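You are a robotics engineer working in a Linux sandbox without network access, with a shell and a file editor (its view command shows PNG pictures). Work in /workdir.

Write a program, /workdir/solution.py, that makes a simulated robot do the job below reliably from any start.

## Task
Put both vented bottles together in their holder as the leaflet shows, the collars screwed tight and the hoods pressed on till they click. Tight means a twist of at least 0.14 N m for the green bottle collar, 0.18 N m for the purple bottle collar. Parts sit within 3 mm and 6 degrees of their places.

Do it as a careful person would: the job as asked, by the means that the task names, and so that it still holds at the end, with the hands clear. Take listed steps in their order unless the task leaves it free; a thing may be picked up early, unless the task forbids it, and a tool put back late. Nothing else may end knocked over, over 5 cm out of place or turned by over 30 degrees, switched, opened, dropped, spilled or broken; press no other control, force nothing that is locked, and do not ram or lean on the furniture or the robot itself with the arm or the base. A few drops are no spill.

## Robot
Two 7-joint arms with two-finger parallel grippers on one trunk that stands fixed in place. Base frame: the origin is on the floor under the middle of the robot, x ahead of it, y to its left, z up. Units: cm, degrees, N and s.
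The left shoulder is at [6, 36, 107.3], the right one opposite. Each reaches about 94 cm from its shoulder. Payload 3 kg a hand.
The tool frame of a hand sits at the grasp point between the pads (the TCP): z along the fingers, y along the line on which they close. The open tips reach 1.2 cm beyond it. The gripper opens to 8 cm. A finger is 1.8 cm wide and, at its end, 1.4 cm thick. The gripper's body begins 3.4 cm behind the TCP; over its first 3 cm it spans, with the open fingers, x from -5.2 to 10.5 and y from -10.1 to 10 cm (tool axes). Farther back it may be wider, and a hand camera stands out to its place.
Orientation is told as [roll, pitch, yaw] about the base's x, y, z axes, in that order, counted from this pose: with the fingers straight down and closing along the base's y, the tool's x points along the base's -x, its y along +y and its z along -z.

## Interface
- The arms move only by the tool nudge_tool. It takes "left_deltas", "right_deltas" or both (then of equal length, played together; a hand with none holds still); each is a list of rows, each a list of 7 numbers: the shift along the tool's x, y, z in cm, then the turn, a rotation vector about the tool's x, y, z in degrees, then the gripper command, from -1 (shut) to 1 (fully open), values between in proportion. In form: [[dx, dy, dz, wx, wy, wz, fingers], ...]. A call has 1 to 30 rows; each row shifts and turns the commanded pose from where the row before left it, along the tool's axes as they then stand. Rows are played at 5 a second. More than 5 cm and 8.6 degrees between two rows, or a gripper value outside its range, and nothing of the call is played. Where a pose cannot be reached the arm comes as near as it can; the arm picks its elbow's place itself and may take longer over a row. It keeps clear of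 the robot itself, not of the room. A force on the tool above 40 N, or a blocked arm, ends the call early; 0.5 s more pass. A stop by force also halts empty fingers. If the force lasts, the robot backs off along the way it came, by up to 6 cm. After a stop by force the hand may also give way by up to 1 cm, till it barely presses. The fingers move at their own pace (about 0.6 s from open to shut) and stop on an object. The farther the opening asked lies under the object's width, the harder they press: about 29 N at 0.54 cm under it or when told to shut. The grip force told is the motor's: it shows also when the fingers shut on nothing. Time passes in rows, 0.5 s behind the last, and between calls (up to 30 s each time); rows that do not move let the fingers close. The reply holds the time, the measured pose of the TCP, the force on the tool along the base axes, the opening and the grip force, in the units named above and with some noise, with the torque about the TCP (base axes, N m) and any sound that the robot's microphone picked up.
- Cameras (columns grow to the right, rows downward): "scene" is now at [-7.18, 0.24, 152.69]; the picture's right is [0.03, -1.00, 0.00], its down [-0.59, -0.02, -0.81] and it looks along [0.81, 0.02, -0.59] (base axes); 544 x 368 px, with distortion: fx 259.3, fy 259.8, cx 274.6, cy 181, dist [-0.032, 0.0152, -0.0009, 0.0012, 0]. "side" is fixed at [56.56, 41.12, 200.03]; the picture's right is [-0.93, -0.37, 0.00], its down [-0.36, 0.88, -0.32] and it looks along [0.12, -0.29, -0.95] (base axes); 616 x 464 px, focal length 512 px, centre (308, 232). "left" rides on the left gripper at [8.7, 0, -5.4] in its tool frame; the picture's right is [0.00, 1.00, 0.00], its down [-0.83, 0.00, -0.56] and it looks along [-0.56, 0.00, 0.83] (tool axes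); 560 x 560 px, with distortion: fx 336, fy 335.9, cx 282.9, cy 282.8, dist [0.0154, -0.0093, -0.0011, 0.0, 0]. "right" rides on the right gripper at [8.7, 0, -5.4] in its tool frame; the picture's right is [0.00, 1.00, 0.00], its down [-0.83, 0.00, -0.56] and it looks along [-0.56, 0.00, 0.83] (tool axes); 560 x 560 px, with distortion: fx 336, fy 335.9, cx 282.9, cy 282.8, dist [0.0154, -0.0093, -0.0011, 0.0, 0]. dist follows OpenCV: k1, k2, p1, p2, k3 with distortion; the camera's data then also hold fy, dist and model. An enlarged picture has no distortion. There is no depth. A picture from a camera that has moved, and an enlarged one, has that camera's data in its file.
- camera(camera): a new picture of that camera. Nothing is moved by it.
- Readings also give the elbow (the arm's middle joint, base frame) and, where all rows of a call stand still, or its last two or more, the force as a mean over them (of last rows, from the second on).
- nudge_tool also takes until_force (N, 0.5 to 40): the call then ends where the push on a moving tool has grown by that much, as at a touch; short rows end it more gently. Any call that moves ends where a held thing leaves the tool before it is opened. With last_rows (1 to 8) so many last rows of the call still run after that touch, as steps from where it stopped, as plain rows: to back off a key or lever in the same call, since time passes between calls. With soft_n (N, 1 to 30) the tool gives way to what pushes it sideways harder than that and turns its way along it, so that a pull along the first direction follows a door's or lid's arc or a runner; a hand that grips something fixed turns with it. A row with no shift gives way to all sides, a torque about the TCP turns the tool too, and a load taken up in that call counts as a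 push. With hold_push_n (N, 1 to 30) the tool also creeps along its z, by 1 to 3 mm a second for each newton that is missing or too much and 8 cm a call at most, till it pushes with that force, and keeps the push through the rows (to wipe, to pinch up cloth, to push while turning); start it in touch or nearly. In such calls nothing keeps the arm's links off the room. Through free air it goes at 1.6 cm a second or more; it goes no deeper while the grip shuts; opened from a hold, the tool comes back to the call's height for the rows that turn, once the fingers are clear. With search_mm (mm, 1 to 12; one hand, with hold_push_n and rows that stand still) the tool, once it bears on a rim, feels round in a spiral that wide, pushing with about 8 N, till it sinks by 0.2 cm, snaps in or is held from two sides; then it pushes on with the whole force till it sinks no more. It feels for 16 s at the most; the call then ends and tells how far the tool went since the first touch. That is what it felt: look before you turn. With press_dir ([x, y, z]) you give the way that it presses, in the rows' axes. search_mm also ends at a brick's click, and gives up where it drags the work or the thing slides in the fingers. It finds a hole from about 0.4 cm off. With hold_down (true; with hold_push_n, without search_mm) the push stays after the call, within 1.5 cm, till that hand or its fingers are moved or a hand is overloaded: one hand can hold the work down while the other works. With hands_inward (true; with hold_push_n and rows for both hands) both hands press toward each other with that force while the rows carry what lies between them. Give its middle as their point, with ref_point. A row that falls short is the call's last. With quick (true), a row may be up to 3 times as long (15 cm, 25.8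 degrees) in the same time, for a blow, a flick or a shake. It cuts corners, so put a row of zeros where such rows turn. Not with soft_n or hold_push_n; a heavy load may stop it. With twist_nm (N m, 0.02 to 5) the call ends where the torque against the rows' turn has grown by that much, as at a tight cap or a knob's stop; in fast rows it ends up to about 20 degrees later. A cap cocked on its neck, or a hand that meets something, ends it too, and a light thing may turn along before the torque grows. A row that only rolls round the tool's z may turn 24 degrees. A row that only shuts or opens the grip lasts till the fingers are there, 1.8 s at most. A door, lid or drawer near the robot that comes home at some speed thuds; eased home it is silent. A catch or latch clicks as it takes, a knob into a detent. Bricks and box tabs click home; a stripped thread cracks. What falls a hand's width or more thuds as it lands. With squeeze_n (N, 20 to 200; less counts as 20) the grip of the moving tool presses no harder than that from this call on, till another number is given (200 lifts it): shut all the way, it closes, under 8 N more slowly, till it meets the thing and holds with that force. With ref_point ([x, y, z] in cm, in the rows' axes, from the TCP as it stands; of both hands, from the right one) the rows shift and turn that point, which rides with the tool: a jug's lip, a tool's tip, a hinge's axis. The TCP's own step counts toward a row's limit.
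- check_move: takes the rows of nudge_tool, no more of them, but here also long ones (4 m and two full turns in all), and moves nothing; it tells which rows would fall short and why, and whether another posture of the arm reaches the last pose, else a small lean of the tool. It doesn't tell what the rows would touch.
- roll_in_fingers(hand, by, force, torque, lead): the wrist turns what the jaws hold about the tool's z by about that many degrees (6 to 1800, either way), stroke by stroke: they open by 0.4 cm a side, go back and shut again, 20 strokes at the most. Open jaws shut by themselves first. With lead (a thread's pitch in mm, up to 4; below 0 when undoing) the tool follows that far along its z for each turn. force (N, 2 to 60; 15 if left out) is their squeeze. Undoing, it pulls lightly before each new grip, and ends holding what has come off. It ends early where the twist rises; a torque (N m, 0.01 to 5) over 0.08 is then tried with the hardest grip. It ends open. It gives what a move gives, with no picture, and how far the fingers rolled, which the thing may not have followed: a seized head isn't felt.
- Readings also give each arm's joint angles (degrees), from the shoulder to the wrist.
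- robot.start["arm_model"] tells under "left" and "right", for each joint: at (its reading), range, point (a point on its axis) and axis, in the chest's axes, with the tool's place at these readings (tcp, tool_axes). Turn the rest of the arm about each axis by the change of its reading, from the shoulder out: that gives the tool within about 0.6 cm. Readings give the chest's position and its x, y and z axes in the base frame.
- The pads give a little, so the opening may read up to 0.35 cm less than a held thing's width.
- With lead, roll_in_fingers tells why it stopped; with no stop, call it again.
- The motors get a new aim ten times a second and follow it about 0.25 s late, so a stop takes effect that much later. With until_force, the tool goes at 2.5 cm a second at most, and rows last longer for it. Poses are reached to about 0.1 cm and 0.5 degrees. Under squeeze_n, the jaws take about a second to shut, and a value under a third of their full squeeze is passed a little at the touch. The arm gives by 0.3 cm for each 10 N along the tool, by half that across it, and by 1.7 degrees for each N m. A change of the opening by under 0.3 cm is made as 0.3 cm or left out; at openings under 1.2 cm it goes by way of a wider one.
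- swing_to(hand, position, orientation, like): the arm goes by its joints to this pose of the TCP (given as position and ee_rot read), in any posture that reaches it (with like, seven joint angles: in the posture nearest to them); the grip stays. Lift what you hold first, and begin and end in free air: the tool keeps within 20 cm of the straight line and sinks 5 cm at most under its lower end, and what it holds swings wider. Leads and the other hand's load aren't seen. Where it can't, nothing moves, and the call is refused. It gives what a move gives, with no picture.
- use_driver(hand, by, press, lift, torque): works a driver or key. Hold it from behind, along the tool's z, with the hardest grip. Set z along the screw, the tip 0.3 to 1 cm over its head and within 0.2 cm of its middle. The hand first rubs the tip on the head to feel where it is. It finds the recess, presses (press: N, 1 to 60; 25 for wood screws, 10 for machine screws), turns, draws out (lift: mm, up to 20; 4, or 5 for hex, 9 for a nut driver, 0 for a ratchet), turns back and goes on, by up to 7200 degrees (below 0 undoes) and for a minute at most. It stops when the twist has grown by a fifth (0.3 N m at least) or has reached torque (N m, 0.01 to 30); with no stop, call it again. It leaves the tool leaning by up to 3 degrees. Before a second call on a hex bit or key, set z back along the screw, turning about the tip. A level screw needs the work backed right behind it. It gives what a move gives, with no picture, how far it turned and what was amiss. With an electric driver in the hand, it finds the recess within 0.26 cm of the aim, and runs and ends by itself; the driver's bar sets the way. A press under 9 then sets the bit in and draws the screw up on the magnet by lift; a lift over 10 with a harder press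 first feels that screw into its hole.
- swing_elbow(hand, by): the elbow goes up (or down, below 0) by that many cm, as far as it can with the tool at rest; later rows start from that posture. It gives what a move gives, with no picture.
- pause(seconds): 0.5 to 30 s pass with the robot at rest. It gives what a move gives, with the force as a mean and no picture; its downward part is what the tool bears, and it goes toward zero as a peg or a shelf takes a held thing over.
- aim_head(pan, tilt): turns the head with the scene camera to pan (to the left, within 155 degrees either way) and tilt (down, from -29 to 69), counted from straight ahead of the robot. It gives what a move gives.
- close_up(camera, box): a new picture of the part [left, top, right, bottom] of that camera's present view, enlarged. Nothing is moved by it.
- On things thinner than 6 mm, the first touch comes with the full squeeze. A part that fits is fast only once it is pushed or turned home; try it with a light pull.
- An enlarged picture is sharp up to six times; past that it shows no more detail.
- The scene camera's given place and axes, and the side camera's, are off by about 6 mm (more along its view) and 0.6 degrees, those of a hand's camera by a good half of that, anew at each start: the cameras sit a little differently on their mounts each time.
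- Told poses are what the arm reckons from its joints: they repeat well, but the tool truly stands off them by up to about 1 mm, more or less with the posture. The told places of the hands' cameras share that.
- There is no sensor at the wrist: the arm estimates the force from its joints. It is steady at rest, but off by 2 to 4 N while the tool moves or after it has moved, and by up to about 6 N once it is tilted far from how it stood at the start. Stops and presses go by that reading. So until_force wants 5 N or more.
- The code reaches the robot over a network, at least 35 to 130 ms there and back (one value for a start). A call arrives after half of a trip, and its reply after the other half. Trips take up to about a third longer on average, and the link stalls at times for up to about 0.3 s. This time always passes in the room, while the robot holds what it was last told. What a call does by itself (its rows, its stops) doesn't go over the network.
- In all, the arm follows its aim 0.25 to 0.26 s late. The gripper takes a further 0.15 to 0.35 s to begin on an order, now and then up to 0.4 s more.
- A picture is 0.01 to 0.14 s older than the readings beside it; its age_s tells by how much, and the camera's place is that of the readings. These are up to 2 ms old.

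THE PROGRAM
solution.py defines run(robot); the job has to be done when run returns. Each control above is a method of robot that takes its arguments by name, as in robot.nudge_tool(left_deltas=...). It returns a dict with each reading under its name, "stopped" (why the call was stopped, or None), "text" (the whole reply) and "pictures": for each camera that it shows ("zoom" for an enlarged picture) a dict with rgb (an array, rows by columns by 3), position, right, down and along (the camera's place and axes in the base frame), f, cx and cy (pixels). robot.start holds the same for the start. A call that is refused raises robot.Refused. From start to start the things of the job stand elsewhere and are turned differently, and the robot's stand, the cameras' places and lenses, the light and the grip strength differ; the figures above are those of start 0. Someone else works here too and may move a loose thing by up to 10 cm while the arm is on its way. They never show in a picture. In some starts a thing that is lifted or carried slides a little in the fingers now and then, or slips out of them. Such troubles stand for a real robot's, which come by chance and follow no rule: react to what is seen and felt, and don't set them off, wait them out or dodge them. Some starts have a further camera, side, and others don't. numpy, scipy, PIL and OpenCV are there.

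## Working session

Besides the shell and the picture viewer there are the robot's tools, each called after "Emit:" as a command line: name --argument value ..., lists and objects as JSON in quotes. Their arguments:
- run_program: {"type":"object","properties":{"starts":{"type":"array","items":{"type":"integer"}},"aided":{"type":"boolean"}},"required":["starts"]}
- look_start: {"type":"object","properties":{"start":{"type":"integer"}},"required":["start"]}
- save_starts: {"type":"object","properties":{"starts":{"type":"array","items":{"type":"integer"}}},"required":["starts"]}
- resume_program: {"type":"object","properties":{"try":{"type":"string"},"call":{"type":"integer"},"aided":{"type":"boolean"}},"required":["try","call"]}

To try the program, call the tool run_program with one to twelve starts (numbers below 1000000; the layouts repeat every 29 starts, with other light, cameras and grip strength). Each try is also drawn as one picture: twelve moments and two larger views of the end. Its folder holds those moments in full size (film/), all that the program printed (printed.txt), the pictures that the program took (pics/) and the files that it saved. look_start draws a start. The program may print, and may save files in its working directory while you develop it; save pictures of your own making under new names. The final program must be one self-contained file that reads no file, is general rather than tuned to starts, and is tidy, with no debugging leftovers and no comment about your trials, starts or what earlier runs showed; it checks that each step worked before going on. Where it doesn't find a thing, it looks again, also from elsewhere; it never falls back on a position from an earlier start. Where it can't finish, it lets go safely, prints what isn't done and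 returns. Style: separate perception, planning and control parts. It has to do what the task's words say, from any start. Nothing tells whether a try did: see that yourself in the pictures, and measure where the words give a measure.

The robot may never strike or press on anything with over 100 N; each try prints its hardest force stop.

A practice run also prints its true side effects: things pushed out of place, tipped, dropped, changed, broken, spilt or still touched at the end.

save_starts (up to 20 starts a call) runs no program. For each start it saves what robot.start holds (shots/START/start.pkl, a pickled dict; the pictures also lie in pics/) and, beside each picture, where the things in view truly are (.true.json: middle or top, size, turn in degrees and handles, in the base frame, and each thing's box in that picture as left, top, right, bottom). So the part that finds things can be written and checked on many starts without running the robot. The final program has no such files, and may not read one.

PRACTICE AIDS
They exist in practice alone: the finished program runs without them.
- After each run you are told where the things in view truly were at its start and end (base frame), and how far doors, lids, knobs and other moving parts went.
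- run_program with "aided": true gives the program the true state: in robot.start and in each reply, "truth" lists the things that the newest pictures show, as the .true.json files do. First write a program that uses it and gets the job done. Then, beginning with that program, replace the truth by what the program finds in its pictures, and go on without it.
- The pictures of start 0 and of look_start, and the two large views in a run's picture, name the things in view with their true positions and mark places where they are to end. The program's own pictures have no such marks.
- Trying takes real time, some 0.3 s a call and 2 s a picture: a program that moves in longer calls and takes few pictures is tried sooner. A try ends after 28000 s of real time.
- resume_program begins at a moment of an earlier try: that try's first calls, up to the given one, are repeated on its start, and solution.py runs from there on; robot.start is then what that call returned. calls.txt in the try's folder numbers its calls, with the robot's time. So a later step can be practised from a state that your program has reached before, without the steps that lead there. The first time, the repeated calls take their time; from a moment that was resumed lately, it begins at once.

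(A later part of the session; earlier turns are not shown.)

```bash
cd /workdir; wc -l src/*.py; cat dev/mk.sh; cat src/a_head.py src/b_model.py
```

```text
   50 src/a_head.py
  295 src/b_model.py
  612 src/c_see.py
  304 src/d_plan.py
  555 src/e_act.py
 1816 total
#!/bin/bash
cd /workdir; cat src/[a-e]_*.py > solution.py
[ "$1" = final ] || cat dev/tail.py $@ >> solution.py
python -m py_compile solution.py && wc -l solution.py
"""Assembles two vented baby bottles in their twin holder.

Perception fits models of the parts to pictures from the hand cameras.
Planning picks hand attitudes that are in reach and clear of everything seen.
Control carries out the leaflet's steps and checks each before the next.
Units: cm, degrees, N; base frame unless said otherwise.
"""
import copy
from collections import Counter, namedtuple
from contextlib import contextmanager, suppress
from itertools import pairwise

import cv2
import numpy as np
from scipy import ndimage
from scipy.spatial.transform import Rotation

UP = np.array([0.0, 0.0, 1.0])


def unit(v):
    return v / (np.linalg.norm(v, axis=-1, keepdims=True) + 1e-12)


def turned(rotvec):
    """Rotation matrix of a rotation vector in radians."""
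    return Rotation.from_rotvec(rotvec).as_matrix()


def yawed(degrees):
    return turned(np.radians(degrees) * UP)


def angle_between(a, b):
    return float(np.degrees(np.arccos(np.clip(unit(a) @ unit(b), -1, 1))))


def bearing(v):
    return float(np.degrees(np.arctan2(v[1], v[0])))


def swing(a, b):
    """The least rotation that turns direction a into direction b."""
    return turned(unit(np.cross(a, b + [1e-7, 2e-7, 0])) * np.radians(angle_between(a, b)))


class Trouble(Exception):
    """Something did not go as planned."""


# ----------------------------------------------------------------------------
# What the parts and the hand look like
# ----------------------------------------------------------------------------

PIXEL_ORIGIN = 0.5
MOUNT_SLACK = (0.4, 0.4, 0.4, 0.008, 0.008, 0.008)
VIEW_SLACK = (0.04, 0.04, 0.04, 0.001, 0.001, 0.001)
COUNTER_SLACK = 0.1
STANDING = (1.0, 1.0, 0.02, 0.01, 0.01, 0.01)
FLAT = (1.0, 1.0, 0.02, 0.01, 0.01, 8.0)
RESTING = (1.0, 1.0, 0.2, 1.0, 1.0, 0.01)
IN_CUP = (1.0, 1.0, 0.15, 0.7, 0.7, 0.01)
IN_HAND = (0.05, 0.1, 0.6, 1.0, 3.0, 0.01)
SET_ON = (0.3, 0.3, 0.5, 3.0, 3.0, 0.01)
SURE = 0.6
GOOD = 0.4
FAINT = 0.3
WORK_AREA = ((52.0, 90.0), (-58.0, 58.0))

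# Hue, its half width, and the saturations at which likeness rises and falls.
PAINTS = {
    "tan": (34, 7, (0.22, 0.36, 1.0, 1.1)),
    "blue": (213, 8, (0.36, 0.48, 1.0, 1.1)),
    "slate": (208, 10, (0.11, 0.18, 0.34, 0.44)),
    "green": (119, 14, (0.27, 0.40, 1.0, 1.1)),
    "purple": (260, 12, (0.30, 0.42, 1.0, 1.1)),
    "green band": (122, 16, (0.10, 0.28, 1.0, 1.1)),
    "purple band": (258, 14, (0.12, 0.28, 1.0, 1.1)),
    "pale green": (118, 18, (0.07, 0.15, 0.34, 0.48)),
    "pale purple": (260, 14, (0.09, 0.17, 0.36, 0.48)),
}


def block(x, y, z):
    """The eight corners of a box given by three ranges."""
    return np.array([[a, b, c] for a in x for b in y for c in z], float)


PAD = np.array([0.0, 0.0, 0.3])

# One finger in tool axes, y counted from its pad, with a margin all round.
FINGER_BLOCKS = [block((-1.0, 1.0), (-0.08, 1.55), (-0.7, 1.3)),
                 np.vstack([block((-1.05, 1.05), (0.3, 1.9), (-0.7, -0.3)),
                            block((-1.3, 1.3), (0.9, 3.5), (-3.6, -2.6))])]


class Piece:
    """A solid of revolution: a closed line of (radius, height) points round an upright axis."""

    CELL = 0.02

    def __init__(self, profile, at=(0.0, 0.0)):
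        self.profile = np.array(profile, float)
        self.at = np.array([*at, 0.0])
        self.radius, self.height = self.profile.max(0)
        self.low = self.profile[:, 1].min()
        self.levels = np.linspace(0, self.height, 60)
        line = np.linspace(self.profile[:-1], self.profile[1:], 20).reshape(-1, 2)
        self.girths = [line[line[:, 1] > level - 0.7, 0].max() for level in self.levels]
        cells = (self.profile + [0, 0.2]) / self.CELL
        self.solid = np.zeros((int(cells[:, 1].max()) + 12, int(cells[:, 0].max()) + 12), np.uint8)
        cv2.fillPoly(self.solid, [np.round(cells * 8).astype(np.int32)], 1, shift=3)
        self.solid = cv2.erode(self.solid, np.ones((5, 5), np.uint8), borderType=cv2.BORDER_REPLICATE)

    def holds(self, points):
        """Which points, in the part's axes, lie inside the material."""
        q = points - self.at
        column = np.minimum(np.hypot(q[..., 0], q[..., 1]) / self.CELL + 0.5, self.solid.shape[1] - 1)
        row = np.clip((q[..., 2] + 0.2) / self.CELL + 0.5, 0, self.solid.shape[0] - 1)
        return self.solid[row.astype(int), column.astype(int)] > 0

    def hides(self, points, eye):
        """Which points the eye can't see for this piece."""
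        way = unit(eye - points)
        to_middle = self.at + UP * (self.low + self.height) / 2 - points
        reach = np.hypot(self.radius, (self.height - self.low) / 2)
        nearest = np.sum(to_middle * way, -1)
        chord = reach ** 2 - np.sum(to_middle ** 2, -1) + nearest ** 2
        half = np.sqrt(np.maximum(chord, 0))
        first = np.maximum(nearest - half, 0.05)
        last = np.minimum(nearest + half, np.linalg.norm(eye - points, axis=-1))
        tried = last > first
        steps = first[tried, None] + (last - first)[tried, None] * np.linspace(0, 1, 72)
        hidden = np.zeros(len(points), bool)
        hidden[tried] = self.holds(points[tried, None] + steps[..., None] * way[tried, None]).any(1)
        return hidden

    def edges(self, eye, spacing):
        """Points on rings and side lines: place, tangent, rank (2 contour, 1 crease, 0 neither), profile index."""
        found = []
        to_eye = eye - self.at
        facing, distance = np.arctan2(to_eye[1], to_eye[0]), np.hypot(*to_eye[:2])
        count = len(self.profile)
        for i, (r, z) in enumerate(self.profile):
            if r < 0.1:
                continue
            before, after = self.profile[i] - self.profile[i - 1], self.profile[(i + 1) % count] - self.profile[i]
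            a = facing + np.linspace(0, 2 * np.pi, max(10, int(2 * np.pi * r / spacing)), endpoint=False)
            ring = np.stack([r * np.cos(a), r * np.sin(a), np.full_like(a, z)], -1)
            along = np.stack([-np.sin(a), np.cos(a), 0 * a], -1)
            sight = np.stack([distance * np.cos(a - facing) - r, np.full_like(a, to_eye[2] - z)], -1)
            contour = (sight @ (before[::-1] * [1, -1])) * (sight @ (after[::-1] * [1, -1])) < 0
            found.append((ring, along, np.where(contour, 2, angle_between(before, after) > 42), np.full(len(a), i + 0.0)))
            if abs(after[1]) < 0.3:
                continue
            slope = after[0] / after[1]
            cosine = (r + slope * (to_eye[2] - z)) / max(distance, 1e-6)
            if abs(cosine) < 1:
                n = max(2, int(np.linalg.norm(after) / spacing))
                share = (np.arange(n) + 0.5) / n
                for a in facing + np.arccos(cosine) * np.array([1, -1]):
                    spread = np.array([[np.cos(a), np.sin(a), 0], [0, 0, 1]])
                    found.append(((self.profile[i] + share[:, None] * after) @ spread,
                                  np.tile(unit(after @ spread), (n, 1)), np.full(n, 2), i + share))
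        points, along, rank, index = (np.concatenate(column) for column in zip(*found))
        return points + self.at, along, rank, index

    def hulls(self):
        """Sets of points whose convex hulls make up the piece."""
        a = np.linspace(0, 2 * np.pi, 48, endpoint=False)
        r, z = self.profile[:, :1], self.profile[:, 1:]
        rings = np.stack([r * np.cos(a), r * np.sin(a), z + 0 * a], -1) + self.at
        return np.concatenate([rings, np.roll(rings, 1, 0)], 1)


class Plate:
    """A flat rectangle with round corners."""

    def __init__(self, length, width, corner, height, inset=0.0):
        self.core = np.array([length / 2 - corner, width / 2 - corner])
        self.corner, self.height, self.inset, self.radius = corner, height, inset, width / 2

    def border(self, spacing):
        """Points round the foot of the plate and the outward directions there."""
        points, outward = [], []
        for quarter, signs in enumerate([(1, 1), (-1, 1), (-1, -1), (1, -1)]):
            a = (quarter + np.linspace(0, 1, 2 + int(1.6 * self.corner / spacing))) * np.pi / 2
            arc = np.stack([np.cos(a), np.sin(a)], -1)
            length = 2 * self.core[quarter % 2]
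            run = np.arange(spacing, length, spacing)[:, None] * [-arc[-1, 1], arc[-1, 0]]
            bend = self.core * signs + self.corner * arc
            points += [bend, bend[-1] + run]
            outward += [arc, np.tile(arc[-1], (len(run), 1))]
        return (np.pad(np.vstack(v), ((0, 0), (0, 1))) for v in (points, outward))

    def beyond(self, points):
        """How far points lie outside the border, seen from above; inside is negative."""
        q = np.abs(points[..., :2]) - self.core
        return np.linalg.norm(np.maximum(q, 0), axis=-1) + np.minimum(q.max(-1), 0) - self.corner

    def hides(self, points, eye):
        return np.zeros(len(points), bool)

    def edges(self, eye, spacing):
        points, outward = self.border(2 * spacing)
        far = np.sum((eye - points) * outward, -1) < 0
        points = np.where(far[:, None], points + self.height * UP, points - self.inset * outward)
        return points, np.cross(UP, outward), np.zeros(len(far), int), -1.0 - far

    def hulls(self):
        points, outward = self.border(1.0)
        return np.vstack([points - self.inset * outward, points + self.height * UP])[None]


class Shape:
    """A kind of thing: its pieces and paint.

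    mark is the height and radius of the painted bulk. band names the two profile
    points between which alone a clear bottle is painted.
    """

    def __init__(self, pieces, paint, mark, band=None):
        self.pieces, self.paint, self.mark, self.band = pieces, paint, mark, band
        self.radius = max(p.radius for p in pieces)
        self.height = max(p.height for p in pieces)


def bottle_shape(neck, height, colour):
    body = neck + 0.6
    profile = [(0, 0), (body - 0.2, 0), (body, 0.2), (body + 0.03, height - 3.83), (body + 0.04, height - 3.13),
               (neck, height - 1.9), (neck, height), (0, height)]
    return Shape([Piece(profile)], colour + " band", (height - 4.0, body), band=(3, 4))


def vent_shape(neck, length, tube):
    """The vent, with its tube or, where that is hidden, without."""
    knob = neck - 1.05
    stem = [(0, 0), (0.38, 0), (0.38, length - 2.4)] if tube else [(0, length - 2.4)]
    head = [(neck - 0.72, length - 2.4), (neck - 0.38, length - 1.9), (neck - 0.38, length - 1.5), (neck, length - 1.5),
            (neck, length - 1.3), (knob, length - 1.3), (knob, length - 0.25), (knob - 0.2, length), (0, length)]
    return Shape([Piece(stem + head)], "blue", (length - 1.3, neck))


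def teat_shape(neck):
    profile = [(0, 0), (neck, 0), (neck, 0.25), (neck - 0.55, 0.25), (neck - 0.55, 1.5), (neck - 0.85, 2.0),
               (0.6, 2.5), (0.52, 3.0), (0.62, 3.5), (0.5, 3.9), (0, 4.1)]
    return Shape([Piece(profile)], "tan", (1.2, neck))


def collar_shape(neck, colour):
    profile = [(neck + 0.15, 0), (neck + 0.5, 0), (neck + 0.5, 1.6), (neck + 0.15, 1.6), (neck + 0.15, 2.1),
               (neck + 0.05, 2.2), (neck - 0.46, 2.2), (neck - 0.46, 1.6), (neck + 0.1, 1.55)]
    return Shape([Piece(profile)], colour, (1.2, neck + 0.5))


def hood_shape(neck, colour):
    profile = [(0, 0), (neck + 0.48, 0), (neck + 0.48, 2.17), (neck - 0.21, 4.16), (neck - 0.61, 4.46), (0, 4.46)]
    return Shape([Piece(profile)], "pale " + colour, (2.2, neck + 0.5))


def holder_shape():
    cups = [Piece([(bore, CUP_FLOOR + 0.05), (bore + 0.58, CUP_FLOOR + 0.05), (bore + 0.58, 3.59), (bore + 0.19, 3.64),
                   (bore, 3.2)], at=(along, 0)) for bore, along in ((2.9, -CUP_APART / 2), (2.4, CUP_APART / 2))]
    return Shape([Plate(18.95, 8.32, 2.6, 0.75, 0.05), *cups], "tan", (1.8, 6.0))


def rack_shape(post_at, post_height):
    post = Piece([(0, RACK_FLOOR), (0.82, RACK_FLOOR), (0.82, post_height), (0, post_height)], at=post_at)
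    return Shape([Plate(24.95, 17.0, 1.5, 1.15, 0.2), post], "slate", (0.5, 9.0))


class Part:
    """One part of a kit and how it is handled.

    hold is the height of the grip above the part's foot and width the part's width there.
    seat is the height of its foot above the bottle's when set on, and clear how far it
    has to rise from there to be free. body is where it was last seen, sureness how
    clearly it was found there, home where it was last taken from and taken with which pose.
    """

    def __init__(self, kit, kind, shape, hold, width, seat, clear, held_shape=None):
        self.kit, self.kind, self.shape, self.held_shape = kit, kind, shape, held_shape or shape
        self.hold, self.width, self.seat, self.clear = hold, width, seat, clear
        self.name = f"{kit.colour} {kind}"
        self.body = self.home = self.taken = None
        self.sureness = 0.0
        self.placed = self.fastened = False
        self.turned = 0.0

    @property
    def needs_fastening(self):
        return self.kind in ("collar", "hood")

    @property
    def done(self):
        return self.placed and (self.fastened or not self.needs_fastening)

    def mislay(self):
        """Forgets where the part is."""
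        self.body, self.placed, self.fastened = None, False, False


class Kit:
    """The parts of one bottle, in the leaflet's order, and their rack."""

    def __init__(self, colour, neck, height, tight, cup, post_at):
        self.colour, self.tight, self.cup = colour, tight, np.array([cup, 0, CUP_FLOOR])
        length = height - 1.9
        self.bottle = Part(self, "bottle", bottle_shape(neck, height, colour), height - 0.7, 2 * neck, 0.0, 2.9)
        self.vent = Part(self, "vent", vent_shape(neck, length, False), length + 0.1, 2 * neck - 2.1, 3.4,
                         height - 3.4, vent_shape(neck, length, True))
        self.teat = Part(self, "teat", teat_shape(neck), 1.65, 2 * neck - 1.1, height + 0.2, 1.3)
        self.collar = Part(self, "collar", collar_shape(neck, colour), 1.85, 2 * neck + 1.0, height - 0.7, 4.8)
        self.hood = Part(self, "hood", hood_shape(neck, colour), 1.8, 2 * neck + 0.96, height + 0.5, 3.6)
        self.parts = [self.bottle, self.vent, self.teat, self.collar, self.hood]
        self.rack_shape = rack_shape(post_at, height - 3.4)
        self.rack = None
        self.tried = []

    def turning_point(self):
        """Where the pads hold the collar to turn it, with the palm just clear of the teat."""
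        return self.bottle.body.at(self.bottle.shape.height + 0.85)


def make_kits():
    """The short bottle comes first at each step, since the tall one would stand in the hand's way."""
    return [Kit("purple", 1.7, 10.5, 0.18, cup=CUP_APART / 2, post_at=(8.5, 4.5)),
            Kit("green", 2.2, 13.5, 0.14, cup=-CUP_APART / 2, post_at=(-8.5, 4.5))]


COUNTER = 91.0
RACK_FLOOR = 0.4
VENT_ON_POST = 1.3
CUP_FLOOR = 0.8
CUP_APART = 10.35
THREAD = 540
SCREWED_DOWN = 0.5
SQUASH = {"bottle": 0.97, "vent": 0.975, "collar": 1.0, "hood": 1.0}
HOLDER = holder_shape()

# How far aside, too high and askew a part may look and still count as in its place.
SEATED = {"bottle": (0.45, 0.3, 6), "vent": (0.45, 0.3, 6), "teat": (0.45, 0.35, 8),
          "collar": (1.0, 0.75, 10), "hood": (0.6, 0.6, 8)}
```

```bash
cd /workdir; cat src/d_plan.py
```

```text
# ----------------------------------------------------------------------------
# Planning
# ----------------------------------------------------------------------------

FINGERS_DOWN = np.diag([-1.0, 1.0, -1.0])
CAMERA = np.array([8.7, 0.0, -5.4])
CAMERA_SIGHT = np.array([-0.56, 0.0, 0.83])
YAWS = np.arange(-85, 101, 5)
LEANS = (5, 10, 15, 20, 25, 30, 35)
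LIFTS = (0.0, 2.2, 3.8)
ROOM = 1.1
FINGERTIP = np.array([0.7, 0.0, 1.2])
FINGER_BOXES = [((-0.9, 0.9), (0, 1.4), (-0.8, 1.2)), ((-1.1, 1.1), (0.5, 2.8), (-3.4, -1.8))]
HAND_BOXES = [((-1.9, 1.9), (-10.1, 10.1), (-4.4, -3.4)), ((-3.2, 3.2), (-10.2, 10.2), (-9.0, -5.5)),
              ((-5.2, -3.0), (-1.5, 1.5), (-8.2, -4.6)), ((3.0, 9.6), (-1.4, 1.4), (-7.5, -4.8)),
              ((9.6, 10.7), (-1.4, 1.4), (-7.5, -6.6)), ((-4.5, 4.5), (-3.0, 3.0), (-17.0, -10.0))]

Screwing = namedtuple("Screwing", "steady held turner axes angle lift")


def attitude(yaw, lean):
    """Tool axes with the fingers leaning outward by lean, in the direction yaw."""
    return Rotation.from_euler("yz", [-lean, yaw], degrees=True).as_matrix() @ FINGERS_DOWN


def tool_at(pad, axes):
    """The tool's pose with the middle of its pads at a point."""
    return Body(None, pad - axes @ PAD, axes)


def shifted(pose, shift):
    return Body(pose.shape, pose.place + shift, pose.axes)


def heading(pose):
    """The level direction in which a leaning hand points."""
    return unit(np.cross(pose.axes[:, 1], UP))


def backed(pose, distance):
    return shifted(pose, -distance * heading(pose))


def beside(bottle, height, axes):
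    """The pose at which the fingertips just reach round a bottle at this height."""
    return backed(Body(None, [*bottle.at(height - bottle.place[2])[:2], height], axes), 0.8)


def stepped(poses, step):
    """The straight ways between poses, cut into steps of at most this length and 8 degrees."""
    way = [poses[0]]
    for first, last in pairwise(poses):
        shift, turn = last.place - first.place, Rotation.from_matrix(first.axes.T @ last.axes).as_rotvec()
        count = int(max(np.linalg.norm(shift) / step, np.degrees(np.linalg.norm(turn)) / 8)) + 1
        way += [Body(None, first.place + share * shift, first.axes @ turned(share * turn))
                for share in np.arange(1, count + 1) / count]
    return way


def rows_along(poses):
    """The shifts and turns, in the tool's axes, that lead from each pose to the next."""
    return [[*((last.place - first.place) @ first.axes),
             *Rotation.from_matrix(first.axes.T @ last.axes).as_rotvec(degrees=True)] for first, last in pairwise(poses)]


def way_back(way, pose, goal):
    """The way back out from a pose on a way in to a goal."""
    gone = np.linalg.norm(pose.place - goal.place)
    return [passed for passed in way[:0:-1] if np.linalg.norm(passed.place - goal.place) > gone] + [way[0]]


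def raised_to(pose, height):
    return shifted(pose, max(height - pose.place[2], 0) * UP)


def box_points(x, y, z, step=1.2):
    """Points over a box."""
    axes = [np.linspace(low, high, 2 + int((high - low) / step)) for low, high in (x, y, z)]
    points = np.stack(np.meshgrid(*axes), -1).reshape(-1, 3)
    return points[np.any((points == points.min(0)) | (points == points.max(0)), 1)]


def hand_boxes(opening):
    """The boxes that hold the fingers and the rest of the hand, as ranges along the tool's axes."""
    fingers = [(x, tuple(sorted(side * (opening / 2 + edge) for edge in y)), z)
               for x, y, z in FINGER_BOXES for side in (1, -1)]
    return fingers + HAND_BOXES


def hand_points(opening):
    """Points over the hand, in tool axes."""
    return np.vstack([box_points(*box, step=1.8 if box[2][0] < -4 else 0.8) for box in hand_boxes(opening)])


def hand_distances(points, pose, opening):
    """How far points lie from a hand at this pose."""
    local = pose.local(points)
    ranges = np.array(hand_boxes(opening))
    return np.min([np.linalg.norm(local - np.clip(local, *box.T), axis=-1) for box in ranges], 0)


def outside(sideways, above):
    """Distance from a solid, given the distances beyond its side and above its top."""
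    return np.hypot(np.maximum(sideways, 0), np.maximum(above, 0)) + np.minimum(np.maximum(sideways, above), 0)


def distances(points, body):
    """How far points lie from a body."""
    local = body.local(points)
    found = []
    for piece in body.shape.pieces:
        if isinstance(piece, Plate):
            beyond = piece.beyond(local)
            found += [outside(np.abs(beyond + 0.25) - 0.3, local[..., 2] - piece.height + 0.1),
                      outside(beyond, local[..., 2] - RACK_FLOOR)]
        else:
            q = local - piece.at
            found.append(outside(np.hypot(q[..., 0], q[..., 1]) - np.interp(q[..., 2], piece.levels, piece.girths),
                                 np.maximum(q[..., 2] - piece.height, -q[..., 2])))
    return np.min(found, 0)


def spare_reach(shoulder, pose):
    """How much farther the arm could stretch at this pose of the tool."""
    way = pose.place - 20.7 * pose.axis - shoulder
    along = way @ pose.axis
    return 71.9 - np.hypot(along, np.linalg.norm(way - along * pose.axis) - 8.8)


def in_reach(shoulder, pose):
    """The pose, with the fingers leaning away from the shoulder as far as the reach asks."""
    pivot = unit(np.cross(pose.place - shoulder, UP))
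    for lean in range(0, 31, 2):
        leaning = pose.swung(turned(np.radians(lean) * pivot), pose.place)
        if spare_reach(shoulder, leaning) > 0.7:
            break
    return leaning


class Planner:
    """Chooses attitudes of the hand that are in reach and clear of the things in the world."""

    def __init__(self, world):
        self.world = world

    def resting_pose(self, arm):
        return Body(None, [48, 38 * arm.sign, self.world.counter + 27], attitude(0, 15))

    def room(self, points, obstacles):
        """For each set of points, how far it keeps from the counter and the obstacles."""
        return np.min([points[..., 2] - self.world.counter] + [distances(points, body) for body in obstacles], (0, 2))

    def merits(self, arm, poses, opening, obstacles, rise=0.0):
        """How good each pose is, if the hand has to rise this far from it; it can't be used where this is below 0."""
        world = self.world
        points = np.array([pose.world(hand_points(opening)) for pose in poses])
        height, room = points[..., 2] - world.counter, self.room(points, obstacles)
        behind = np.zeros(len(poses))
        for rack in (kit.rack for kit in world.kits if kit.rack is not None):
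            local = rack.local(points)
            past = np.where(np.abs(local[..., 0]) < 20, local[..., 1] - 8.5 - height / 2.5, -1)
            behind = np.maximum(behind, past.max(1))
        reach = np.array([spare_reach(arm.shoulder, shifted(pose, rise * UP)) for pose in poses])
        askew = arm.sign * np.array([bearing(heading(pose)) - bearing(pose.place - arm.shoulder) for pose in poses])
        comfort = np.minimum(room, 0.5) * 4 + np.minimum(room, 2.0) + np.minimum(reach, 3.0) / 2 - np.abs(askew) / 100
        return np.where((room > 0.1) & (reach > 0.7) & (askew < 112), np.maximum(comfort + 3 - behind, 0.01), -1.0)

    def grips(self, arm, part, body, lean, touched):
        """For every yaw, the pose that holds a part standing as body does, and its merit."""
        tip = swing(UP, body.axis)
        poses = [tool_at(body.at(part.hold), tip @ attitude(yaw, lean)) for yaw in YAWS]
        return poses, self.merits(arm, poses, part.width + ROOM, self.world.bodies(*touched), part.clear + 1.0)

    def pick(self, arms, part):
        """The arm and the pose with which to take a part, such that it can also be set in its place."""
        world, best = self.world, (0.0, None, None)
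        under = world.stack(part.kit) if world.is_near_seat(part) else []
        for arm in arms:
            for lean in LEANS:
                poses, at_pick = self.grips(arm, part, part.body, lean, [part.body, *under])
                _, at_seat = self.grips(arm, part, world.seat(part), lean, [part.body, *world.stack(part.kit)])
                if min(at_pick.max(), at_seat.max()) > 0:
                    merit = at_pick.max() + at_seat.max() - abs(lean - 20) / 25
                    merit += 3 * (arm.shoulder[1] * (part.body.place[1] - world.holder.place[1]) > 0)
                    best = max(best, (merit, arm, poses[at_pick.argmax()]), key=first_of)
        if best[1] is None:
            raise Trouble(f"no hand can take the {part.name}")
        return best[1:]

    def put(self, arm, part, goal, touched):
        """The pose that brings a held part to stand as goal does."""
        upright = swing(part.body.axis, goal.axis) @ arm.pose.axes
        facing = bearing(-upright[:, 0])
        poses = [self.bring(arm.pose, part, goal, turned(np.radians(yaw - facing) * goal.axis) @ upright) for yaw in YAWS]
        merits = self.merits(arm, poses, part.width + ROOM, self.world.bodies(part.body, *touched), part.clear)
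        if merits.max() < 0:
            raise Trouble(f"the {part.name} can't be set down as it is held")
        return poses[merits.argmax()]

    @staticmethod
    def bring(tool, part, goal, axes):
        """The pose near these axes that brings a held part to stand as goal does."""
        turn = axes @ tool.axes.T
        turn = swing(turn @ part.body.axis, goal.axis) @ turn
        return Body(None, goal.place + turn @ (tool.place - part.body.place), turn @ tool.axes)

    def turning_grips(self, arm, collar, lean, lift):
        """For every yaw, the pose that holds a collar on its raised bottle, and its merit."""
        kit = collar.kit
        poses = [tool_at(kit.turning_point() + lift * UP, attitude(yaw, lean)) for yaw in YAWS]
        return poses, self.merits(arm, poses, collar.width + ROOM, self.world.bodies(*self.world.stack(kit)), max(2.2 - lift, 0))

    @staticmethod
    def best_stroke(poses, merits):
        """Of the clockwise strokes through these poses, the best one's merit, first pose and angle."""
        best = (0.0, None, 0)
        for first in np.flatnonzero(merits > 0):
            for last in range(max(first - 16, 0), first - 2):
                angle = YAWS[first] - YAWS[last]
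                worst = merits[last:first + 1].min()
                if worst > 0 and worst + np.log(angle) > best[0]:
                    best = (worst + np.log(angle), poses[first], angle)
        return best

    def steadying_grips(self, arm, kit, lift):
        """The poses, with their merits, that hold a kit's raised bottle from the front."""
        bottle, stack, grips = kit.bottle.body, self.world.stack(kit), []
        obstacles = self.world.bodies(*stack) + [shifted(body, lift * UP) for body in stack]
        opening = 2 * (bottle.shape.radius + ROOM)
        height = self.world.counter + min(CUP_FLOOR + lift + bottle.shape.height - 2.9, 9.7)
        for yaw in range(-45, 66, 5):
            if arm.sign * (yaw - bearing(bottle.place - arm.shoulder)) > 57:
                continue
            for lean in (74, 69, 65):
                pose = beside(bottle, height, attitude(yaw, lean))
                merit = self.merits(arm, [backed(pose, back) for back in (0, 3, 6, 9)], opening, obstacles).min()
                if merit > 0:
                    grips.append((merit, pose))
                    break
        return grips

    def ways_in(self, arm, held, opening):
        """The clear ways by which a level hand comes from its resting pose to just before this one."""
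        near, hand = shifted(backed(held, 9), 0.7 * UP), hand_points(opening)
        for length, aside in ((18, 40), (18, 60), (18, 20), (18, 0), (12, 60)):
            outer = shifted(near, length * yawed(-aside * arm.sign) @ [-1, 0, 0.05])
            way = [self.resting_pose(arm), outer, near]
            points = np.array([pose.world(hand) for pose in stepped(way, 2.5)])
            if self.room(points, self.world.bodies()).min() > 0.3:
                yield [*way, backed(held, 5)]

    def screwing(self, arms, collar, failed):
        """How one hand steadies a bottle while the other turns its collar, other than in the ways that failed.

        The bottle is raised in its cup only as far as the hands need for room.
        """
        kit, options = collar.kit, []
        hand = hand_points(collar.width + ROOM)
        for lift in LIFTS:
            for steady, turner in (arms, arms[::-1]):
                shunned = [heading(plan.held) for plan in failed if plan.steady is steady and plan.lift == lift]
                holds = [(merit, held) for merit, held in self.steadying_grips(steady, kit, lift)
                         if all(angle_between(heading(held), way) > 7 for way in shunned)]
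                for lean in (0, 3, 5, 7, 9, 11, 13, 16, 20):
                    poses, merits = self.turning_grips(turner, collar, lean, lift)
                    points = np.array([pose.world(hand) for pose in poses])[merits > 0]
                    for held_merit, held in holds if len(points) else ():
                        room = np.zeros(len(poses))
                        room[merits > 0] = hand_distances(points, held, 2 * kit.bottle.shape.radius).min(1)
                        merit, first, angle = self.best_stroke(poses, (room > 0.5) * (merits + 3 * np.minimum(room, 1.2)))
                        if merit > 0:
                            options.append((merit + held_merit, Screwing(steady, held, turner, first.axes, angle, lift)))
            if options:
                return max(options, key=first_of)[1]
        if failed:
            return failed[0]
        raise Trouble(f"the hands have no room to tighten the {collar.name}")

    def pressing(self, arms, hood):
        """The arm and the pose at which its shut fingertips touch the top of a hood."""
        top, options = hood.body.at(hood.shape.height), []
        obstacles = self.world.bodies(*self.world.stack(hood.kit))
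        for arm in arms:
            for lean in LEANS:
                poses = [Body(None, top - axes @ FINGERTIP, axes) for axes in (attitude(yaw, lean) for yaw in YAWS)]
                merits = self.merits(arm, [shifted(pose, -UP) for pose in poses], 0.0, obstacles)
                if merits.max() > 0:
                    options.append((merits.max() - lean / 15 + 2 * arm.working, arm, poses[merits.argmax()]))
        if not options:
            raise Trouble(f"no hand can press the {hood.name}")
        return max(options, key=first_of)[1:]

    def viewpoint(self, arm, target, yaw, lean, distance, lowest):
        """A pose in reach, no lower than lowest, from which the hand's camera faces a point."""
        for more in range(0, 40, 5):
            axes = attitude(yaw, lean + more)
            sight = axes @ CAMERA_SIGHT
            place = target - distance * sight - axes @ CAMERA
            pose = raised_to(Body(None, place, axes), lowest)
            if spare_reach(arm.shoulder, pose) > 1.5:
                return pose
        raise Trouble("a place to look from is out of reach")
```

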